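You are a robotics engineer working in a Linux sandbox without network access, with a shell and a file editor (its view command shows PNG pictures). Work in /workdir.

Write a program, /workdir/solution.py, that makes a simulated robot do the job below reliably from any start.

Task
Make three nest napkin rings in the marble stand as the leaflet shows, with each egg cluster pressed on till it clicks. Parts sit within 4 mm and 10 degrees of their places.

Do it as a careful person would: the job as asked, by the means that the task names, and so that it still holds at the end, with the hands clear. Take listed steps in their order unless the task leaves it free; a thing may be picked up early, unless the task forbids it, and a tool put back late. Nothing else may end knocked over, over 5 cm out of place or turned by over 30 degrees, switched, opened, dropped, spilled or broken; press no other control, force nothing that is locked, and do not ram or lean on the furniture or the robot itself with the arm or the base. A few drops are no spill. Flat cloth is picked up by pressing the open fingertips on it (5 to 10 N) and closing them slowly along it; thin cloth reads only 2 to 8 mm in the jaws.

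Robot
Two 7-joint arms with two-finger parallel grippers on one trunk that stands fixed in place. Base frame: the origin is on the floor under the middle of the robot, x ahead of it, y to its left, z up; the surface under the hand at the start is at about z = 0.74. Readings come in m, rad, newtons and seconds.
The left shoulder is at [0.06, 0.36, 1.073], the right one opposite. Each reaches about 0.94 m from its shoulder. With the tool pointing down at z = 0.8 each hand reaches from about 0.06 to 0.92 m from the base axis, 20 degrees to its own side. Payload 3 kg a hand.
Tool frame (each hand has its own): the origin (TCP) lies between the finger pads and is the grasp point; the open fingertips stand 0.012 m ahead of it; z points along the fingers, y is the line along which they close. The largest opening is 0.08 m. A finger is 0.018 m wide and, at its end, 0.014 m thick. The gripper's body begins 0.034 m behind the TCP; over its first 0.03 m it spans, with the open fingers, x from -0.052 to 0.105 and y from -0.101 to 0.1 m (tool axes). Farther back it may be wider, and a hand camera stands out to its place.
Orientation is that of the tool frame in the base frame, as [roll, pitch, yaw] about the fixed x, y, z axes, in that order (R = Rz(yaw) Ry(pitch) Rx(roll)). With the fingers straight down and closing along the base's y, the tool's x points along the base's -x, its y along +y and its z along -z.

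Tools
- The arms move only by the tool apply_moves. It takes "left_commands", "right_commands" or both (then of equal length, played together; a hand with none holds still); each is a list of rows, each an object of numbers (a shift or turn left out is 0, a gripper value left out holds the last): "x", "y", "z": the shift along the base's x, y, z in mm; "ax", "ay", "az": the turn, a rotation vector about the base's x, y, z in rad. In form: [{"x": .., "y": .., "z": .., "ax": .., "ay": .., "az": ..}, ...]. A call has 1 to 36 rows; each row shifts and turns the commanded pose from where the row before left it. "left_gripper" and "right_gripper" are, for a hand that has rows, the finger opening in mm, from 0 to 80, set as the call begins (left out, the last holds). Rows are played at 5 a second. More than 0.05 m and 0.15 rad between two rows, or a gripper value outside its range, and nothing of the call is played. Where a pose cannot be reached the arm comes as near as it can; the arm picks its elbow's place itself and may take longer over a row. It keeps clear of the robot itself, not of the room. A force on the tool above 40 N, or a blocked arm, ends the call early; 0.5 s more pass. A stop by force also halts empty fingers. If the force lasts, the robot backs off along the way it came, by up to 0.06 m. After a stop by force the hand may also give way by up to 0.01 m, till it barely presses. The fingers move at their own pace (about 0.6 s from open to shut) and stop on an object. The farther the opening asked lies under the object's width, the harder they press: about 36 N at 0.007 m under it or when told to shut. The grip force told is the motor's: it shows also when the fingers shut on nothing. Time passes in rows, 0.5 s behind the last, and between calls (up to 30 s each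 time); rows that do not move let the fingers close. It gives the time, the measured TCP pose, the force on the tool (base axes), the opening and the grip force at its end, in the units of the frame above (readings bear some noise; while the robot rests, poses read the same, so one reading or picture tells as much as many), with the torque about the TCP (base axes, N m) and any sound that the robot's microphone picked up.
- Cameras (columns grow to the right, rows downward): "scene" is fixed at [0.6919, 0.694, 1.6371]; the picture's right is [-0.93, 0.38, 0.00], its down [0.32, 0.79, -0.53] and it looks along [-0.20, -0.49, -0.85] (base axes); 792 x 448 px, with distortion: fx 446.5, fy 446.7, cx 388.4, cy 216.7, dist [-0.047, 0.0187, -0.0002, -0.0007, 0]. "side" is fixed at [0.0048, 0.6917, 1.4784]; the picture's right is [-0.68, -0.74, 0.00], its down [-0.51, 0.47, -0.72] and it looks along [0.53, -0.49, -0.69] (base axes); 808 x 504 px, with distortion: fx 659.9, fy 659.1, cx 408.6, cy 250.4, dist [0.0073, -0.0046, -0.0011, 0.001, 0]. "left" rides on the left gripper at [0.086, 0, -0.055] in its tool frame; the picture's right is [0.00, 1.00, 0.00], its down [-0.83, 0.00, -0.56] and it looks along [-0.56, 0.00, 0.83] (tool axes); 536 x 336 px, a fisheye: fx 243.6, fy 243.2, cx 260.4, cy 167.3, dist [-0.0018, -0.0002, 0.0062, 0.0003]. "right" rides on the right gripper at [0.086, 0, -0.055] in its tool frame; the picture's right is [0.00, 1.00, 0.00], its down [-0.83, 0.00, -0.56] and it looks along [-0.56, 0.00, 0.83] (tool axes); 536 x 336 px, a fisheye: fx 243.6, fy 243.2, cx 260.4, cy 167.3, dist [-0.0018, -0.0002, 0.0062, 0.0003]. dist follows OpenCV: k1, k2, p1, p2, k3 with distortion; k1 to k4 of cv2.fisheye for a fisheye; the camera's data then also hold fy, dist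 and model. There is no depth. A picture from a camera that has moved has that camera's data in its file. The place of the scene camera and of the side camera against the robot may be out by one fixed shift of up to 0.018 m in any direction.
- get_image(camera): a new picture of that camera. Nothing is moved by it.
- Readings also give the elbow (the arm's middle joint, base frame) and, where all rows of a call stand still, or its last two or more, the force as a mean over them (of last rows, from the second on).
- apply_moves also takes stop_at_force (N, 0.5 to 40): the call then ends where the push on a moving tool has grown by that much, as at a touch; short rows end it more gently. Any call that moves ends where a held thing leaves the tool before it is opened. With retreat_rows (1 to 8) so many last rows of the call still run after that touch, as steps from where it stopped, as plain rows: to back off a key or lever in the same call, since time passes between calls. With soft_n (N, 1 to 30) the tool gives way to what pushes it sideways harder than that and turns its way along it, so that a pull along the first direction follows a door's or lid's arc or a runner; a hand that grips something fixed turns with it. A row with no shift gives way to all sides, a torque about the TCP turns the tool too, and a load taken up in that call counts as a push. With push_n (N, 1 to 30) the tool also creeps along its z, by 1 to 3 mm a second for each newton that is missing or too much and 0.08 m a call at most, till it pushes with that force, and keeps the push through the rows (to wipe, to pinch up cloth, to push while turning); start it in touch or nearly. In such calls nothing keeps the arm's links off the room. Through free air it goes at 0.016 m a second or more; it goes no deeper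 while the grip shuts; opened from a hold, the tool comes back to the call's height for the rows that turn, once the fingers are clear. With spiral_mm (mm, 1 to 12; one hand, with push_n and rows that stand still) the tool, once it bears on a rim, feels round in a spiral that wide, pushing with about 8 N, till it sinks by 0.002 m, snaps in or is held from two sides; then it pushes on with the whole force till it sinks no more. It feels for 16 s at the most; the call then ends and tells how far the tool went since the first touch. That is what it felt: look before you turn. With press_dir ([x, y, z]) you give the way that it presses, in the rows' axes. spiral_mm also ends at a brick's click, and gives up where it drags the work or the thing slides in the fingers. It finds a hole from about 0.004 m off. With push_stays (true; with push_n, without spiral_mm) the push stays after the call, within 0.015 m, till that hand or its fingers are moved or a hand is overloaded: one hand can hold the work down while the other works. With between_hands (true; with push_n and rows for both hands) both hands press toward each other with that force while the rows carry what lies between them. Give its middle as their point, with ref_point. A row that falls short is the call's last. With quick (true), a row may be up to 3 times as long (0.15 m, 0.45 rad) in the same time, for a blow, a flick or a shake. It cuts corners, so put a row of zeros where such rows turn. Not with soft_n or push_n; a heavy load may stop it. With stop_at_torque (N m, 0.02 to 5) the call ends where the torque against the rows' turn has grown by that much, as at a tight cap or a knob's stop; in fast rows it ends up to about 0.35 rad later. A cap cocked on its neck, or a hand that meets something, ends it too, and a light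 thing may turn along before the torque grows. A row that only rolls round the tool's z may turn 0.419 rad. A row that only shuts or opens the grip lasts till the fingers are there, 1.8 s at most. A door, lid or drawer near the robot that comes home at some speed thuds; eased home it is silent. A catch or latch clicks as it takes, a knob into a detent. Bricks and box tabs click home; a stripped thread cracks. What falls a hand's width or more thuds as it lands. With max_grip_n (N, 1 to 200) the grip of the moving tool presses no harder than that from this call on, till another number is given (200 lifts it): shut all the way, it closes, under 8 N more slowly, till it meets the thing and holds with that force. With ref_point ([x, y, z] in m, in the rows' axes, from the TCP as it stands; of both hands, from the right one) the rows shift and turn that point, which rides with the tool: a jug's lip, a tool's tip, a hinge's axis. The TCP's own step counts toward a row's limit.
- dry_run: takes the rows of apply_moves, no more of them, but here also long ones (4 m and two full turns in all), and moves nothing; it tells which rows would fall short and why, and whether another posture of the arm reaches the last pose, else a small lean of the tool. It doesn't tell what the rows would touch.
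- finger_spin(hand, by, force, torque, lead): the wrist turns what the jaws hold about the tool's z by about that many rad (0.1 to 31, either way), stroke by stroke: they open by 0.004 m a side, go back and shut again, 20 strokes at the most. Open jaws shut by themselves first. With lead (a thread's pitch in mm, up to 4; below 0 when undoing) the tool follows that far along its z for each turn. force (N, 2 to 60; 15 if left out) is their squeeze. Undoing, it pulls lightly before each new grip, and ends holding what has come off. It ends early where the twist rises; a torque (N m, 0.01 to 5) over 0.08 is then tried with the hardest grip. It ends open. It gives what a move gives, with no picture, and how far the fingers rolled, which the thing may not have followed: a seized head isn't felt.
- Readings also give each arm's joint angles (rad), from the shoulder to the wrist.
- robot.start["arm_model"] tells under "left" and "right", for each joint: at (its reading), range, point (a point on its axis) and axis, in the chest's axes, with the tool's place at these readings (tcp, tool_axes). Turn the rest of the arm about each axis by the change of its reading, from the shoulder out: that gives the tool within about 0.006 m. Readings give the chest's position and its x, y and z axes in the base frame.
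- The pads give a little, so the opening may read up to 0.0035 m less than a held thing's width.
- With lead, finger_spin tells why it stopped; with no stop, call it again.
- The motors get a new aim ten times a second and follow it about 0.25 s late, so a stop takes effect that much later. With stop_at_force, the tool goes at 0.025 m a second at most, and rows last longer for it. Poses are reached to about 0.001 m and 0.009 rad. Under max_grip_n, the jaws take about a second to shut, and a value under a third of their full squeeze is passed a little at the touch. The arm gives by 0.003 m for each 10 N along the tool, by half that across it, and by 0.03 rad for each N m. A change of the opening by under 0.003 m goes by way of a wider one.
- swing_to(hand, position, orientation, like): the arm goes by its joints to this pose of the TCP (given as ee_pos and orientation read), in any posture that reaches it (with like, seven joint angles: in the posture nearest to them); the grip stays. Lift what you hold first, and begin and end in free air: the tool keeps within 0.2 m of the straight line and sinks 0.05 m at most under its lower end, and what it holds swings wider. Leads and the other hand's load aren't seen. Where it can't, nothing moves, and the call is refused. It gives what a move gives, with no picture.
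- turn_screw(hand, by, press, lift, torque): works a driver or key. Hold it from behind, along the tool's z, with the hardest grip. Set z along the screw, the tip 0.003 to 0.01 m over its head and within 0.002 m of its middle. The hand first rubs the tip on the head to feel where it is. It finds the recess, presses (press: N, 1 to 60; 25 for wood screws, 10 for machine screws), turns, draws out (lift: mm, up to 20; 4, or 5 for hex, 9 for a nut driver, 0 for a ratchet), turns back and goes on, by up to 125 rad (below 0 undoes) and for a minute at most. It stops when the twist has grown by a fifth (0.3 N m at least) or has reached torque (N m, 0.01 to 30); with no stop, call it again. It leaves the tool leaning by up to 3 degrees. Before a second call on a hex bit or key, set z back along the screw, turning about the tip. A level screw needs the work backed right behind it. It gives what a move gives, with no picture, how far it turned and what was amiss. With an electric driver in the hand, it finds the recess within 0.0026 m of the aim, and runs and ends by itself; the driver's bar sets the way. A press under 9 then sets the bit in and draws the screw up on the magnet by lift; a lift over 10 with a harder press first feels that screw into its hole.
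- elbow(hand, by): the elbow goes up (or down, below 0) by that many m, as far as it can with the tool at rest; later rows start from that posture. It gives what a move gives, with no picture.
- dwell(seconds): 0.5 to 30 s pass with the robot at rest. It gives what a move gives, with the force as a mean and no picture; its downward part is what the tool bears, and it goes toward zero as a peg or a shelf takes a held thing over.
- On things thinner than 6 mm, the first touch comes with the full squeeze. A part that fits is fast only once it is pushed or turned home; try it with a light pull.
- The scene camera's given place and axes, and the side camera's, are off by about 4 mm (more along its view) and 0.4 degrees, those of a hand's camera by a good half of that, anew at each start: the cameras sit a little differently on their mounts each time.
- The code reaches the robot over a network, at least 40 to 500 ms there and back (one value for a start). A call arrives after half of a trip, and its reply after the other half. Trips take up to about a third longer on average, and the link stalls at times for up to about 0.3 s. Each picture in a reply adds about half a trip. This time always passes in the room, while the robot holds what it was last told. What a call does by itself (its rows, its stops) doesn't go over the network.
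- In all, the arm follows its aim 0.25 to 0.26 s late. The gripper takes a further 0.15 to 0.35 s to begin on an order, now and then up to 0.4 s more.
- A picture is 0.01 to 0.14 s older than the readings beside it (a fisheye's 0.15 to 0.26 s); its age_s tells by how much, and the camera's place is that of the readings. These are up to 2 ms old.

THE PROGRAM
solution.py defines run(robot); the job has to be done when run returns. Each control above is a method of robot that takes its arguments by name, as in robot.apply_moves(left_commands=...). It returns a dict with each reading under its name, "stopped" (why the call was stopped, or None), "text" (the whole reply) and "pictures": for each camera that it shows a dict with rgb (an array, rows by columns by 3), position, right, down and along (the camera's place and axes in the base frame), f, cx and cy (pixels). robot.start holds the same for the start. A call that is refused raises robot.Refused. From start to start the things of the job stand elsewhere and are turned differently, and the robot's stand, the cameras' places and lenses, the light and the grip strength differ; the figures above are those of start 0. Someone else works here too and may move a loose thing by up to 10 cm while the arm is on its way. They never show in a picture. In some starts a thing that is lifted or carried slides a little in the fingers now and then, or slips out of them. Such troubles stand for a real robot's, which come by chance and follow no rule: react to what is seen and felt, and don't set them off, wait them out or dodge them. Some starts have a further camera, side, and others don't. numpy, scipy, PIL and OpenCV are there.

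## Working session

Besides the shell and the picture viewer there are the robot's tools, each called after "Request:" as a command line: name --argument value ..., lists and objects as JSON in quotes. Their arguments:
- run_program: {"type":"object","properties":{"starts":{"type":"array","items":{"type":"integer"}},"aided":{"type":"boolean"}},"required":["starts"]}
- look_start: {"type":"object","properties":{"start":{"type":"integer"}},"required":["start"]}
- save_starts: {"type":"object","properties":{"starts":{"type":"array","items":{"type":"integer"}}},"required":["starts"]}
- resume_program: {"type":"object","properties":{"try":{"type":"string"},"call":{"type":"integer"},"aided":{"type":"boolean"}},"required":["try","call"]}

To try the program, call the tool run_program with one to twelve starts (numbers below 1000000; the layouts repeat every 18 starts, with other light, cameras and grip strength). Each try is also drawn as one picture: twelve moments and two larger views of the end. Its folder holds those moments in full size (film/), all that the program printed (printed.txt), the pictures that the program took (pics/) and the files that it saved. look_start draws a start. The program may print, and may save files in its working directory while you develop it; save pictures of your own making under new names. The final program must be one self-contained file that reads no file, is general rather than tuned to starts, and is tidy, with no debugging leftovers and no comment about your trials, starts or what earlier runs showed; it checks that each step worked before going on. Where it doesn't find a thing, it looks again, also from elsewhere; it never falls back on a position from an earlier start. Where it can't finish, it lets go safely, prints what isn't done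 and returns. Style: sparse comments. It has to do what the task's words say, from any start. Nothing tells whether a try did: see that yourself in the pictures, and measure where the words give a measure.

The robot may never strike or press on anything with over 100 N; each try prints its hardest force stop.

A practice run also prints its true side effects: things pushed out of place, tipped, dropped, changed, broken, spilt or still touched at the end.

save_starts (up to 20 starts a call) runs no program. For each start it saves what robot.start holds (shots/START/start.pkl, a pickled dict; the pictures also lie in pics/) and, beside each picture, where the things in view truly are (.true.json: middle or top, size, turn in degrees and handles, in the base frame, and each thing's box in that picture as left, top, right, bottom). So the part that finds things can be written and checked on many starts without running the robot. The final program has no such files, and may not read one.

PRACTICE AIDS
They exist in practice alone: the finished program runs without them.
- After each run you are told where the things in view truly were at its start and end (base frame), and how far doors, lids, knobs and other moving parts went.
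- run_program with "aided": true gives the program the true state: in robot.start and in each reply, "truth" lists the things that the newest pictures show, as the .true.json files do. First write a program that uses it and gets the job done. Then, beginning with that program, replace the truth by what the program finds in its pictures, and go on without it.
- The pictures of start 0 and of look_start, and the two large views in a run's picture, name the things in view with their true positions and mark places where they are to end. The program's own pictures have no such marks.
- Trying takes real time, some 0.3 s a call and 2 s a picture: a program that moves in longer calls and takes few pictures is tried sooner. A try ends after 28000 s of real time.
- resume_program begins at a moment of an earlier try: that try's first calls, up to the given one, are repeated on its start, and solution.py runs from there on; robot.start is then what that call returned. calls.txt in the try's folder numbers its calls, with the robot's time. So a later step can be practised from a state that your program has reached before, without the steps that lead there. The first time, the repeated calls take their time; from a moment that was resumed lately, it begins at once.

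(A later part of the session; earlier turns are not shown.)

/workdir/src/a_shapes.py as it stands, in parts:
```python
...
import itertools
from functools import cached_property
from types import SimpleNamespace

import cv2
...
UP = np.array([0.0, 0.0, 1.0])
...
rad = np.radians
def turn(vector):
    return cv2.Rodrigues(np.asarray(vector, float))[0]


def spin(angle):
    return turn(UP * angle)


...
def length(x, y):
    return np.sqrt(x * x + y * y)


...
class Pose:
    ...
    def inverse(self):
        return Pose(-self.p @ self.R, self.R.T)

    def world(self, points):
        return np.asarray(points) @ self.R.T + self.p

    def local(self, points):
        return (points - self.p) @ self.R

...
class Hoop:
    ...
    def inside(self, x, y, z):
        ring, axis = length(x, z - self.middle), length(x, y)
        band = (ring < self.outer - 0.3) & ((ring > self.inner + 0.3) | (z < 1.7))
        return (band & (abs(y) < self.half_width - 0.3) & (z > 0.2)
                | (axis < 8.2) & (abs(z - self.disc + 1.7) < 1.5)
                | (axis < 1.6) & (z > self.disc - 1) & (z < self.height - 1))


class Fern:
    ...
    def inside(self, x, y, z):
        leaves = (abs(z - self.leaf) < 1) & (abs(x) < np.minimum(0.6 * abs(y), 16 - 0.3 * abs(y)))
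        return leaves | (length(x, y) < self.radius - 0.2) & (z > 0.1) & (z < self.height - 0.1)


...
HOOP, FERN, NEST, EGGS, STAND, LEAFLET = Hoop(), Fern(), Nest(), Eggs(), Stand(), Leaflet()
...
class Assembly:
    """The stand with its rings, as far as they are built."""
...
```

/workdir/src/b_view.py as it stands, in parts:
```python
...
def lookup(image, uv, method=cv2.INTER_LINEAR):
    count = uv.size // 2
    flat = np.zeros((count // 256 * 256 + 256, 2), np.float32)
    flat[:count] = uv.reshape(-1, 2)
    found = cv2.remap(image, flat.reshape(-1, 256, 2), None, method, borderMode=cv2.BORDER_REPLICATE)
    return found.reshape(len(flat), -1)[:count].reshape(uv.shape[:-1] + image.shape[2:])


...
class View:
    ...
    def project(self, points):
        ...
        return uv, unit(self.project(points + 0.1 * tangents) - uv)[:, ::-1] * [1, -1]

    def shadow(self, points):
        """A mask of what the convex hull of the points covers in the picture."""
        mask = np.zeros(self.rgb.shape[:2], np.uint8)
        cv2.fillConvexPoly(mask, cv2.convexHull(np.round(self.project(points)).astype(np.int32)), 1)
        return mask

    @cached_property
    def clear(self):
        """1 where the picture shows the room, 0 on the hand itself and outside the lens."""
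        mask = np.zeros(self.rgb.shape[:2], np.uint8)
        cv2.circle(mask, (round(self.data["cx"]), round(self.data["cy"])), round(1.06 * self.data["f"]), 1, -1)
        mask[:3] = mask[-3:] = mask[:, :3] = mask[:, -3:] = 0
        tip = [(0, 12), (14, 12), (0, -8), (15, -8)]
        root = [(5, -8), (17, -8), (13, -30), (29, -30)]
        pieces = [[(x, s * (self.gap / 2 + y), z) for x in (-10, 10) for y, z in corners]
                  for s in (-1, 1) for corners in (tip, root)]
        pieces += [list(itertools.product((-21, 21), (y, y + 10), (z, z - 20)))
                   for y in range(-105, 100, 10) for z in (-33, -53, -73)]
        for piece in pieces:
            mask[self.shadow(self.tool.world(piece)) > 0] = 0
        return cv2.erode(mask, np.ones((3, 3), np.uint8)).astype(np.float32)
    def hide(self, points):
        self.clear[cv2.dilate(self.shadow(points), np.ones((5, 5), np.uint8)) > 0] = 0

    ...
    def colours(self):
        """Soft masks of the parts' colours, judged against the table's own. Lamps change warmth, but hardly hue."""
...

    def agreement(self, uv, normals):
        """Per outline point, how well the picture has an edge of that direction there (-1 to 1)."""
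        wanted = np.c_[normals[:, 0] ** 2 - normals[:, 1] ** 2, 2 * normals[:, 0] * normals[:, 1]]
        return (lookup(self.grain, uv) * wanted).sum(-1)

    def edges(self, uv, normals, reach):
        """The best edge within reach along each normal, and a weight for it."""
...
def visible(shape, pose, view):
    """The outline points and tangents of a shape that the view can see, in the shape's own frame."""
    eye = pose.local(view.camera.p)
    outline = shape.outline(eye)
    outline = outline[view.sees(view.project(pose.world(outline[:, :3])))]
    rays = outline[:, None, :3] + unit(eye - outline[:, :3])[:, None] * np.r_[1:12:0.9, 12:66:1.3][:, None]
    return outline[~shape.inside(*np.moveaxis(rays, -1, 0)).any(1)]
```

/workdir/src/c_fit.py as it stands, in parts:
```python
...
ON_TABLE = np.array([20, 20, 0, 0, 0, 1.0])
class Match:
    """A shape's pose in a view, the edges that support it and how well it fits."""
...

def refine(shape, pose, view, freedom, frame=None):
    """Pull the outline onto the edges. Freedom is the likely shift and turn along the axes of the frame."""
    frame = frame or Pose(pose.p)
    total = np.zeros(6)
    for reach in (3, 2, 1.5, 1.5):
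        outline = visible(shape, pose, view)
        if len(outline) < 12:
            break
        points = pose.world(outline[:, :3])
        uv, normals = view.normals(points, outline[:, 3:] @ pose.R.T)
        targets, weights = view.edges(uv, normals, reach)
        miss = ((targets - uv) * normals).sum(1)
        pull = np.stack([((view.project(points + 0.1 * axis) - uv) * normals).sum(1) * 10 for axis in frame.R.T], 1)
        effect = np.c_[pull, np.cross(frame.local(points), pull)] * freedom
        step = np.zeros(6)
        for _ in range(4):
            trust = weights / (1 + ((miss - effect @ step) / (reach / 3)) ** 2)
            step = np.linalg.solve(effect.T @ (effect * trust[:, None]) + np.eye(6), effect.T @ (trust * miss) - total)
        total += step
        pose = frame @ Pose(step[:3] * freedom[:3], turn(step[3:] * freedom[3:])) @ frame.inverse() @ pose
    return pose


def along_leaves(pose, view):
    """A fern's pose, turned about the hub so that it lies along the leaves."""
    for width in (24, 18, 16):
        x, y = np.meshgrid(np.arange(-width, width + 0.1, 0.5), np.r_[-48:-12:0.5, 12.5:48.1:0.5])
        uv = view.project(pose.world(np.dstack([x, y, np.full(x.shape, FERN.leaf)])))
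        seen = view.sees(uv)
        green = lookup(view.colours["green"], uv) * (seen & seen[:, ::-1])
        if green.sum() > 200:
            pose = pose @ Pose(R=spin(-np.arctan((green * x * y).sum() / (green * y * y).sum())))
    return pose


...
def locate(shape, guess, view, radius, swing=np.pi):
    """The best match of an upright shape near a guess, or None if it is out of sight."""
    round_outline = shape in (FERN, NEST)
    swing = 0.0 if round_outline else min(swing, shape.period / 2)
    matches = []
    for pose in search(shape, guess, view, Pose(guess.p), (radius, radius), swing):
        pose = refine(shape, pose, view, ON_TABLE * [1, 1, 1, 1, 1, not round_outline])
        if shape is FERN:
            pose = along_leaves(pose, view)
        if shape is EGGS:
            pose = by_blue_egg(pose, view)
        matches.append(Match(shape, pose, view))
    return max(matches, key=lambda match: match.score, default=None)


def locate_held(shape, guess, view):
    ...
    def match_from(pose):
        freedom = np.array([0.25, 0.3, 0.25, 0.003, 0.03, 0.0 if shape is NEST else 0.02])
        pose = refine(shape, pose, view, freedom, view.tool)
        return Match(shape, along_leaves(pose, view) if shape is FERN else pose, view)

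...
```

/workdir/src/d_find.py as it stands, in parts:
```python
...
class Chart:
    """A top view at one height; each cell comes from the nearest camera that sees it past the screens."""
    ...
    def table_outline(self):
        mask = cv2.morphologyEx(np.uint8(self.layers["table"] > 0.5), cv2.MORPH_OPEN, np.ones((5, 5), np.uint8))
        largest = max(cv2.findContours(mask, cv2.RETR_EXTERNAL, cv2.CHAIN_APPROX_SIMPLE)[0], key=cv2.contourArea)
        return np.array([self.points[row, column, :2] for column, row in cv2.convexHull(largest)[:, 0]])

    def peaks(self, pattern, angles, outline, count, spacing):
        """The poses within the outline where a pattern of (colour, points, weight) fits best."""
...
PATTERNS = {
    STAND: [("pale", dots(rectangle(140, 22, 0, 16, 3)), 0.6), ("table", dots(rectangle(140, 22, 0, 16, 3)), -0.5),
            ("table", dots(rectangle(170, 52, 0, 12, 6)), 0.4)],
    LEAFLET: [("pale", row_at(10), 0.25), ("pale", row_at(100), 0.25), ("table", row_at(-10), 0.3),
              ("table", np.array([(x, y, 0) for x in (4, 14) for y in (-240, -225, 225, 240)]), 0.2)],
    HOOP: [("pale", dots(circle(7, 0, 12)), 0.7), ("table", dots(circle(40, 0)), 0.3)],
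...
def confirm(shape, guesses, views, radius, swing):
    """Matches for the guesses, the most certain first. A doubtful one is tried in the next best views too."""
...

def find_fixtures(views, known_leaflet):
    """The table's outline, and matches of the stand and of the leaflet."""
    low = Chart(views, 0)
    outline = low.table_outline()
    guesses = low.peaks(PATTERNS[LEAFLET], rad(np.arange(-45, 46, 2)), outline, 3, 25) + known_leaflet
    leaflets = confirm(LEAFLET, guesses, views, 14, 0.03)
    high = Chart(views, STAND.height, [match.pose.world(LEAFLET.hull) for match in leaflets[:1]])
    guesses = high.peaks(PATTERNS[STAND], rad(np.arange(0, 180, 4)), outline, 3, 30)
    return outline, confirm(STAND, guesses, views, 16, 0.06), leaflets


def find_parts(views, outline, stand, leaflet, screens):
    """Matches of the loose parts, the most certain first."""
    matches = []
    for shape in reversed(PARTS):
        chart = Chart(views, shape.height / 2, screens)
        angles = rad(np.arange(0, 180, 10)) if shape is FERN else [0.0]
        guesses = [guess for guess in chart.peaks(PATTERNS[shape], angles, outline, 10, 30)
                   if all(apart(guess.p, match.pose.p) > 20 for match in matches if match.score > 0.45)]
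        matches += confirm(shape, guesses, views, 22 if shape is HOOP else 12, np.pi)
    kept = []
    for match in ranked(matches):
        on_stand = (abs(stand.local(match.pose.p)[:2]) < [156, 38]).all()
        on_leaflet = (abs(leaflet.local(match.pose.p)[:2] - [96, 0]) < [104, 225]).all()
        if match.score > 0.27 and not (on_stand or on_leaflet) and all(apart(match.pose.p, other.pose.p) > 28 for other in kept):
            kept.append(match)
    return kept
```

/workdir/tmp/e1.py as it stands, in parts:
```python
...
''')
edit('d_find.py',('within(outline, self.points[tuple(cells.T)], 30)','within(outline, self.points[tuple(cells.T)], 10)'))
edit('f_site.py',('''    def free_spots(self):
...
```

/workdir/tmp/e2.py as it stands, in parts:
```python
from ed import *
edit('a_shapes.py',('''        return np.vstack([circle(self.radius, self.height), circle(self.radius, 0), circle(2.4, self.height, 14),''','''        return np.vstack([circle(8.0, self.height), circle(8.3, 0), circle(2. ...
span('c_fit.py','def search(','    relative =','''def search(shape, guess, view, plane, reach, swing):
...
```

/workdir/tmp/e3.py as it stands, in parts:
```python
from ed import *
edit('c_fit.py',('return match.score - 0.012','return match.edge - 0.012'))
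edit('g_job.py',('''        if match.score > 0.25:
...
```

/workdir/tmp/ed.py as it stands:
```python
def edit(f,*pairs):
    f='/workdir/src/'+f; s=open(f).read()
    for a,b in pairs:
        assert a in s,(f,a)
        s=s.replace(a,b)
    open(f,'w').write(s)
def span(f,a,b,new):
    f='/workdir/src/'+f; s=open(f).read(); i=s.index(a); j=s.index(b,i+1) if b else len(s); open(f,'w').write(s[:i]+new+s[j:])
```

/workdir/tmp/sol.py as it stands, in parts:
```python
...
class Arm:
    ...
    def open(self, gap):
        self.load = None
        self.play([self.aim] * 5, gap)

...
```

```bash
cd /workdir; cp -r src src_v1
cd tmp; python - <<'E'
from ed import *
span('c_fit.py','def refine(','def along_leaves','''def refine(shape, pose, views, freedom, frame=None, reaches=(3, 2, 1.5, 1.5)):
    """Pull the outline onto the edges. Freedom is the likely shift and turn along the axes of the frame."""
    def equations(view, reach):
        outline = visible(shape, pose, view)
        points = pose.world(outline[:, :3])
        uv, normals = view.normals(points, outline[:, 3:] @ pose.R.T)
        targets, weights = view.edges(uv, normals, reach)
        pull = np.stack([((view.project(points + 0.1 * axis) - uv) * normals).sum(1) * 10 for axis in frame.R.T], 1)
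        return np.c_[pull, np.cross(frame.local(points), pull)] * freedom, ((targets - uv) * normals).sum(1), weights

    frame = frame or Pose(pose.p)
    total = np.zeros(6)
    for reach in reaches:
        effect, miss, weights = map(np.concatenate, zip(*(equations(view, reach) for view in views)))
        if len(miss) < 12:
            break
        step = np.zeros(6)
        for _ in range(4):
            trust = weights / (1 + ((miss - effect @ step) / (reach / 3)) ** 2)
            step = np.linalg.solve(effect.T @ (effect * trust[:, None]) + np.eye(6), effect.T @ (trust * miss) - total)
        total += step
        pose = frame @ Pose(step[:3] * freedom[:3], turn(step[3:] * freedom[3:])) @ frame.inverse() @ pose
    return pose


''')
edit('c_fit.py',("refine(shape, pose, view, ON_TABLE","refine(shape, pose, [view], ON_TABLE"),("refine(shape, pose, view, freedom, view.tool)","refine(shape, pose, [view], freedom, view.tool)"))
edit('a_shapes.py',("from functools import cached_property\nfrom types import SimpleNamespace\n","from functools import cached_property, lru_cache\n"))
span('d_find.py','def find_fixtures','def find_parts','''def find_fixtures(views, built, known_stand, known_leaflet):
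    """The table's outline, and matches of the stand and of the leaflet."""
    low = Chart(views, 0)
    outline = low.table_outline()
    guesses = low.peaks(PATTERNS[LEAFLET], rad(np.arange(-45, 46, 2)), outline, 3, 25)
    leaflets = confirm(LEAFLET, guesses + [known_leaflet] * bool(known_leaflet), views, 14, 0.03)
    high = Chart(views, STAND.height, [match.pose.world(LEAFLET.hull) for match in leaflets[:1]])
    heading = known_stand.yaw if known_stand else rad(-60)
    guesses = high.peaks(PATTERNS[STAND], heading + rad(np.arange(-88, 90, 4)), outline, 3, 30)
    return outline, confirm(Assembly(built), guesses + [known_stand] * bool(known_stand), views, 16, 0.06), leaflets


''')
open('/workdir/src/d_stray.py','w').write('''

# Finding parts that have tumbled.

@lru_cache
def body(shape):
    """Points spread evenly through a part."""
    points = np.moveaxis(np.mgrid[-52:53:1.0, -52:53:1.0, 0.5:67:1.0], 0, -1)
    points = points[shape.inside(*np.moveaxis(points, -1, 0))]
    kept, distance = [], np.full(len(points), np.inf)
    for _ in range(64):
        kept.append(points[distance.argmax()])
        distance = np.minimum(distance, np.linalg.norm(points - kept[-1], axis=1))
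    return np.array(kept)


def middle(shape, pose):
    return pose.world(body(shape).mean(0))


def attitudes(shape):
    """Orientations that cover the ways in which a part can lie. A fern looks the same from both sides."""
    step = rad(30 if shape is EGGS else 15)
    for tilt in np.arange(0, (rad(75) if shape is FERN else np.pi) + 0.01, step):
        for azimuth in np.linspace(0, 2 * np.pi, max(1, round(2 * np.pi * np.sin(tilt) / step)), endpoint=False):
            for roll in np.arange(0, shape.period - 0.01, step) if shape.period else [0]:
                yield spin(azimuth) @ turn([tilt, 0, 0]) @ spin(roll)


def colour_volume(shape, views, points, lookalikes):
    """How well the views agree that the points have the part's colour (-1 to 1), where nothing else explains it."""
    volume = 0
    for view in views:
        evidence = np.float32(2 * view.colours[shape.patches[0][0]] - 1) * view.clear
        for hull in lookalikes:
            evidence[(view.shadow(hull, 2) > 0) & (evidence > 0)] = 0
        volume += lookup(evidence, view.project(points)) / len(views)
    return volume


def resting_places(shape, views, place, ground, lookalikes):
    """For each attitude, the origins near a place at which the part would rest, and how well its colour fits there."""
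    step, size = 2.5, (100, 100, 64)
    voxels = step * np.moveaxis(np.indices(size), 0, -1) + [place[0] - 125, place[1] - 125, 0]
    volume = colour_volume(shape, views, voxels, lookalikes).reshape(-1, size[2])
    floor = voxels[:, :, 0].reshape(-1, 3)
    heights, columns = ground(floor), np.flatnonzero(length(*(floor - place).T[:2]) <= 60)
    for R in attitudes(shape):
        centre = R @ body(shape).mean(0)
        points = body(shape) @ R.T - centre
        cells = columns[:, None] + np.round(points[:, :2] / step).astype(int) @ [size[1], 1]
        z = (heights[cells] - points[:, 2]).max(1, keepdims=True) + 0.8
        colour = volume[cells, np.clip(np.round((z + points[:, 2]) / step).astype(int), 0, size[2] - 1)].mean(1)
        best = np.argsort(-colour)[:40]
        yield R, (floor[columns] + z * UP - centre)[best], colour[best]


def rough_fit(shape, R, origins, view):
    """For each origin, how near the part's outline comes to edges of its direction."""
    pose = Pose(origins[0], R)
    outline = visible(shape, pose, view)
    points = pose.world(outline[:, :3])
    normals = view.normals(points, outline[:, 3:] @ R.T)[1]
    layers = np.round(np.arctan2(normals[:, 1], normals[:, 0]) * 8 / np.pi).astype(int) % 8
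    rows, columns = view.clear.shape
    uv = np.clip(view.project(points + (origins - origins[0])[:, None]) + 0.5, 0, [columns - 1, rows - 1]).astype(int)
    return view.spread_grain[layers, uv[..., 1], uv[..., 0]].sum(1) / max(len(points), 40)


def find_tumbled(shape, views, place, ground, lookalikes):
    """Scores and poses for a part that may lie any way up near a place, the likeliest first."""
    rough = []
    for R, origins, colour in sorted(resting_places(shape, views, place, ground, lookalikes), key=lambda rest: -rest[2][0])[:300]:
        merit = np.mean([rough_fit(shape, R, origins, view) for view in views], axis=0) + 0.5 * colour
        rough.append((merit.max(), Pose(origins[merit.argmax()], R)))
    found = []
    for _, pose in sorted(rough, key=lambda pair: -pair[0])[:20]:
        freedom = np.repeat([3, 0.02 if shape is FERN else 0.1], 3)
        pose = refine(shape, pose, views, freedom, Pose(middle(shape, pose)), (5, 4, 3, 2, 1.5))
        if shape is FERN:
            pose = along_leaves(pose, views[0])
        matches = [Match(shape, pose, view) for view in views]
        explained = sum(match.score * len(match.points) ** 0.65 for match in matches)
        found.append((explained, np.mean([match.score for match in matches]), pose))
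    return [(score, pose) for _, score, pose in sorted(found, key=lambda item: -item[0])]
''')
edit('b_view.py',
('''    def shadow(self, points):
        """A mask of what the convex hull of the points covers in the picture."""''','''    def shadow(self, points, margin=0):
        """A mask of what the convex hull of the points covers in the picture."""'''),
('''np.int32)), 1)
        return mask
''','''np.int32)), 1)
        return cv2.dilate(mask, np.ones((2 * margin + 1,) * 2, np.uint8))
'''),
("self.clear[cv2.dilate(self.shadow(points), np.ones((5, 5), np.uint8)) > 0] = 0","self.clear[self.shadow(points, 2) > 0] = 0"),
('''    def agreement(self''','''    @cached_property
    def spread_grain(self):
        """For eight directions, how distinct an edge of that direction there is within a few pixels."""
        layers = [np.float32(self.grain @ [np.cos(a), np.sin(a)]) * self.clear for a in np.arange(8) * np.pi / 4]
        return np.array([cv2.GaussianBlur(cv2.dilate(layer, np.ones((5, 5))), (0, 0), 1.2) for layer in layers])

    def agreement(self'''))
E
cat ../src/f_site.py | head -5; python -c "import sys;print(sys.version)"
```

```text
# Grasps, and what is known of the table.

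class Grasp:
3.13.15 (main, Aug  5 2026, 12:25:43) [GCC 15.3.0]
```

```bash
cd /workdir; cat tmp/reach_tail.py | head -30; head -c 1800 runs/017_start22/printed.txt; echo; grep -l "dry_run" tmp/*.py; grep -rh "fall short" runs/*/printed.txt runs/*/log.txt 2>/dev/null | cut -c1-420 | head -4; grep -h "short" runs/01[68]*/log.txt | cut -c1-500 | head -3; grep -h "left the tool" runs/*/log.txt | cut -c1-330 | head -12
```

```text
def run(robot):
    job=Job(robot); arm=job.arms[1]; last={}
    job.park(job.arms[0])
    def show(tag,goal):
        print(tag, goal.p, 'err', (arm.pose.p-goal.p).round(1), round(np.degrees(arm.pose.angle_to(goal)),1), np.round(arm.joints,2).tolist(), [l[:120] for l in arm.text.split('\n') if l.strip() and not l.startswith(('left_','right_','chest','clock','truth','stopped','left joints','right joints'))][:2])
    for x,y,z,yaw,pitch in [(400,342,110,-110,0),(360,342,110,-110,0),(329,342,110,-110,0),(329,342,72,-110,0),(300,342,72,-110,0),(270,342,72,-110,0),(400,342,110,0,0),(329,342,72,0,0),(329,342,72,70,0),(329,342,30,70,0),(280,342,30,0,20),(260,342,30,0,20)]:
        goal=level_tool(x,y,z,rad(yaw),rad(pitch))
        try: arm.glide(goal)
        except Setback as e: print(e)
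        show(f"{yaw} {pitch} {arm.strain(goal):.1f}",goal)
    arm.glide(level_tool(420,342,200)); arm.glide(level_tool(330,600,300))
    arm=job.arms[0]
    for x,y,z,yaw,pitch in [(450,100,150,70,0),(329,250,120,70,0),(329,342,120,70,0),(329,342,72,70,0),(329,342,120,160,0)]:
        goal=level_tool(x,y,z,rad(yaw),rad(pitch))
        try: arm.glide(goal)
        except Setback as e: print(e)
        show(f"R {yaw} {pitch}",goal)
-110 0 3.1 [400. 342. 110.] err [-0.2  0.1 -0.1] 0.1 [0.2, -0.09, -0.16, 2.91, -0.05, 0.32, -1.83] []
-110 0 inf [360. 342. 110.] err [0.5 0.5 0.5] 0.3 [0.25, -0.2, -0.24, 3.03, -0.17, 0.3, -1.75] []
-110 0 inf [329. 342. 110.] err [11.1  0.1 -0.6] 0.2 [0.88, -0.4, -1.1, 3.03, -0.91, 0.46, -1.26] ["left hand out of reach, approached as far as the arm can: row 3 (row 3: the arm would meet the robot's body; short by 0."]
-110 0 inf [329. 342.  72.] err [ 9.7  0.9 33.8] 0.1 [0.9, -0.39, -1.14, 3.03, -0.93, 0.44, -1.25] ["left hand out of reach, approached as far as the arm can: row 2 (row 2: the arm would meet the robot's body; short by 0."]
-110 0 inf [300. 342.  72.] err [38.8  0.7 33.9] 0.1 [0.9, -0.39, -1.14, 3.03, -0.93, 0.44, -1.25] ["left hand out of reach, approached as far as the arm can: row 1 (row 1: the arm would meet the robot's body; short by 0."]
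-110 0 inf [270. 342.  72.] err [68.7  0.7 33.9] 0.1 [0.9, -0.39, -1.14, 3.03, -0.93, 0.44, -1.25] ["left hand out of reach, approached as far as the arm can: row 1 (row 1: the arm would meet the robot's body; short by 0."]
0 0 2.9 [400. 342. 110.] err [ 0.5  0.4 -0.9] 0.2 [0.55, -0.1, -0.54, 2.91, -0.16, 0.33, 0.16] []
0 0 inf [329. 342.  72.] err [ 0.1 -0.5 -0.7] 0.1 [-1.16, -0.17, 1.54, 3.03, 0.99, 0.21, -0.6] []
70 0 inf [329. 342.  72.] err [ 0.1 -0.4 -0.5] 0.4 [-1.2, -0.38, 1.66, 2.99, 1.28, 0.39, 0.44] []
70 0 inf [329. 342.  30.] err [ 0.4  0.5 -0.2] 0.3 [-1.61, -0.51, 2.13, 2.88, 1.62, 0.42, 0.18] []
0 20 inf [280. 342.  30.] err [ 0.2 -0.2 -0.3] 0.3 [-1.9, -0.26, 2.21, 2.96, 0.73, 0.48, -0.44] []
0 20 inf [260. 342.  30.] err [ 0.9  0.1 -0.4] 0.3 [-1.87, -0.22, 2.2, 3.02, 0.74, 0.44, -0.43] []
R 70 0 [450. 100. 150.] err [0.1 0.8 0.4] 0.2 [0.55, 0.43, 0.33, 2.01, -0.21, 0.73, -0.22] []
R 70 0 [329. 250. 12
{'stopped': None, 'text': 'left hand would fall short: row 1, 2, 3 (row 1: the arm is stretched; short by 0.021 m and 0.0 rad; no clear posture reaches the last pose from here)', 'left hand would fall short': 'row 1, 2, 3 (row 1: the arm is stretched; short by 0.021 m and 0.0 rad; no clear posture reaches the last pose from here)', 'truth': [{'name': 'marble stand', 'centre': [0.601, 0.101, 0.751], 'size': [0.3, 0.06
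[42 113s]     l 23 [-119.6 -220.5    0.1] {} -> [410.6 284.5 825. ] gap 0.0 F [-0.6, -0.1, 0.3] stopped in row 17 (left hand): the held thing left the tool; the commanded pose is now the measured one 
[93 206s]     l 6 [ 0.   0.  90.7] {} -> [505.1 318.1 771.3] gap 0.0 F [-0.5, -0.9, 0.0] stopped in row 2 (left hand): the held thing left the tool; the commanded pose is now the measured one 
[89 166s]     l 8 [-23.6  39.4  68.2] {} -> [355.6  62.  862.8] gap 0.1 F [-0.1, 0.2, 0.5] stopped in row 8 (left hand): the held thing left the tool; the commanded pose is now the measured one 
[292 551s]     l 23 [ 63.1 279.4  88.1] {} -> [537.8 279.2 855.1] gap 3.7 F [-0.5, -0.2, 0.0] stopped in row 23 (left hand): the held thing left the tool; the commanded pose is now the measured one 
[45 112s]     l 14 [167.4 -25.4  28.2] {} -> [735.1 163.2 822.3] gap 0.0 F [0.2, -0.2, -0.1] stopped in row 12 (left hand): the held thing left the tool; the commanded pose is now the measured one 
[89 192s]     l 18 [201.1 108.2  28.1] {} -> [530.3  72.9 798.5] gap 0.3 F [0.8, 1.4, 0.8] stopped in row 10 (left hand): the held thing left the tool; the commanded pose is now the measured one 
[189 390s]     l 15 [104.1 143.3  78. ] {} -> [550.4  32.1 842.1] gap 21.7 F [-0.1, 1.0, -0.5] stopped in row 15 (left hand): the held thing left the tool; the commanded pose is now the measured one 
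```

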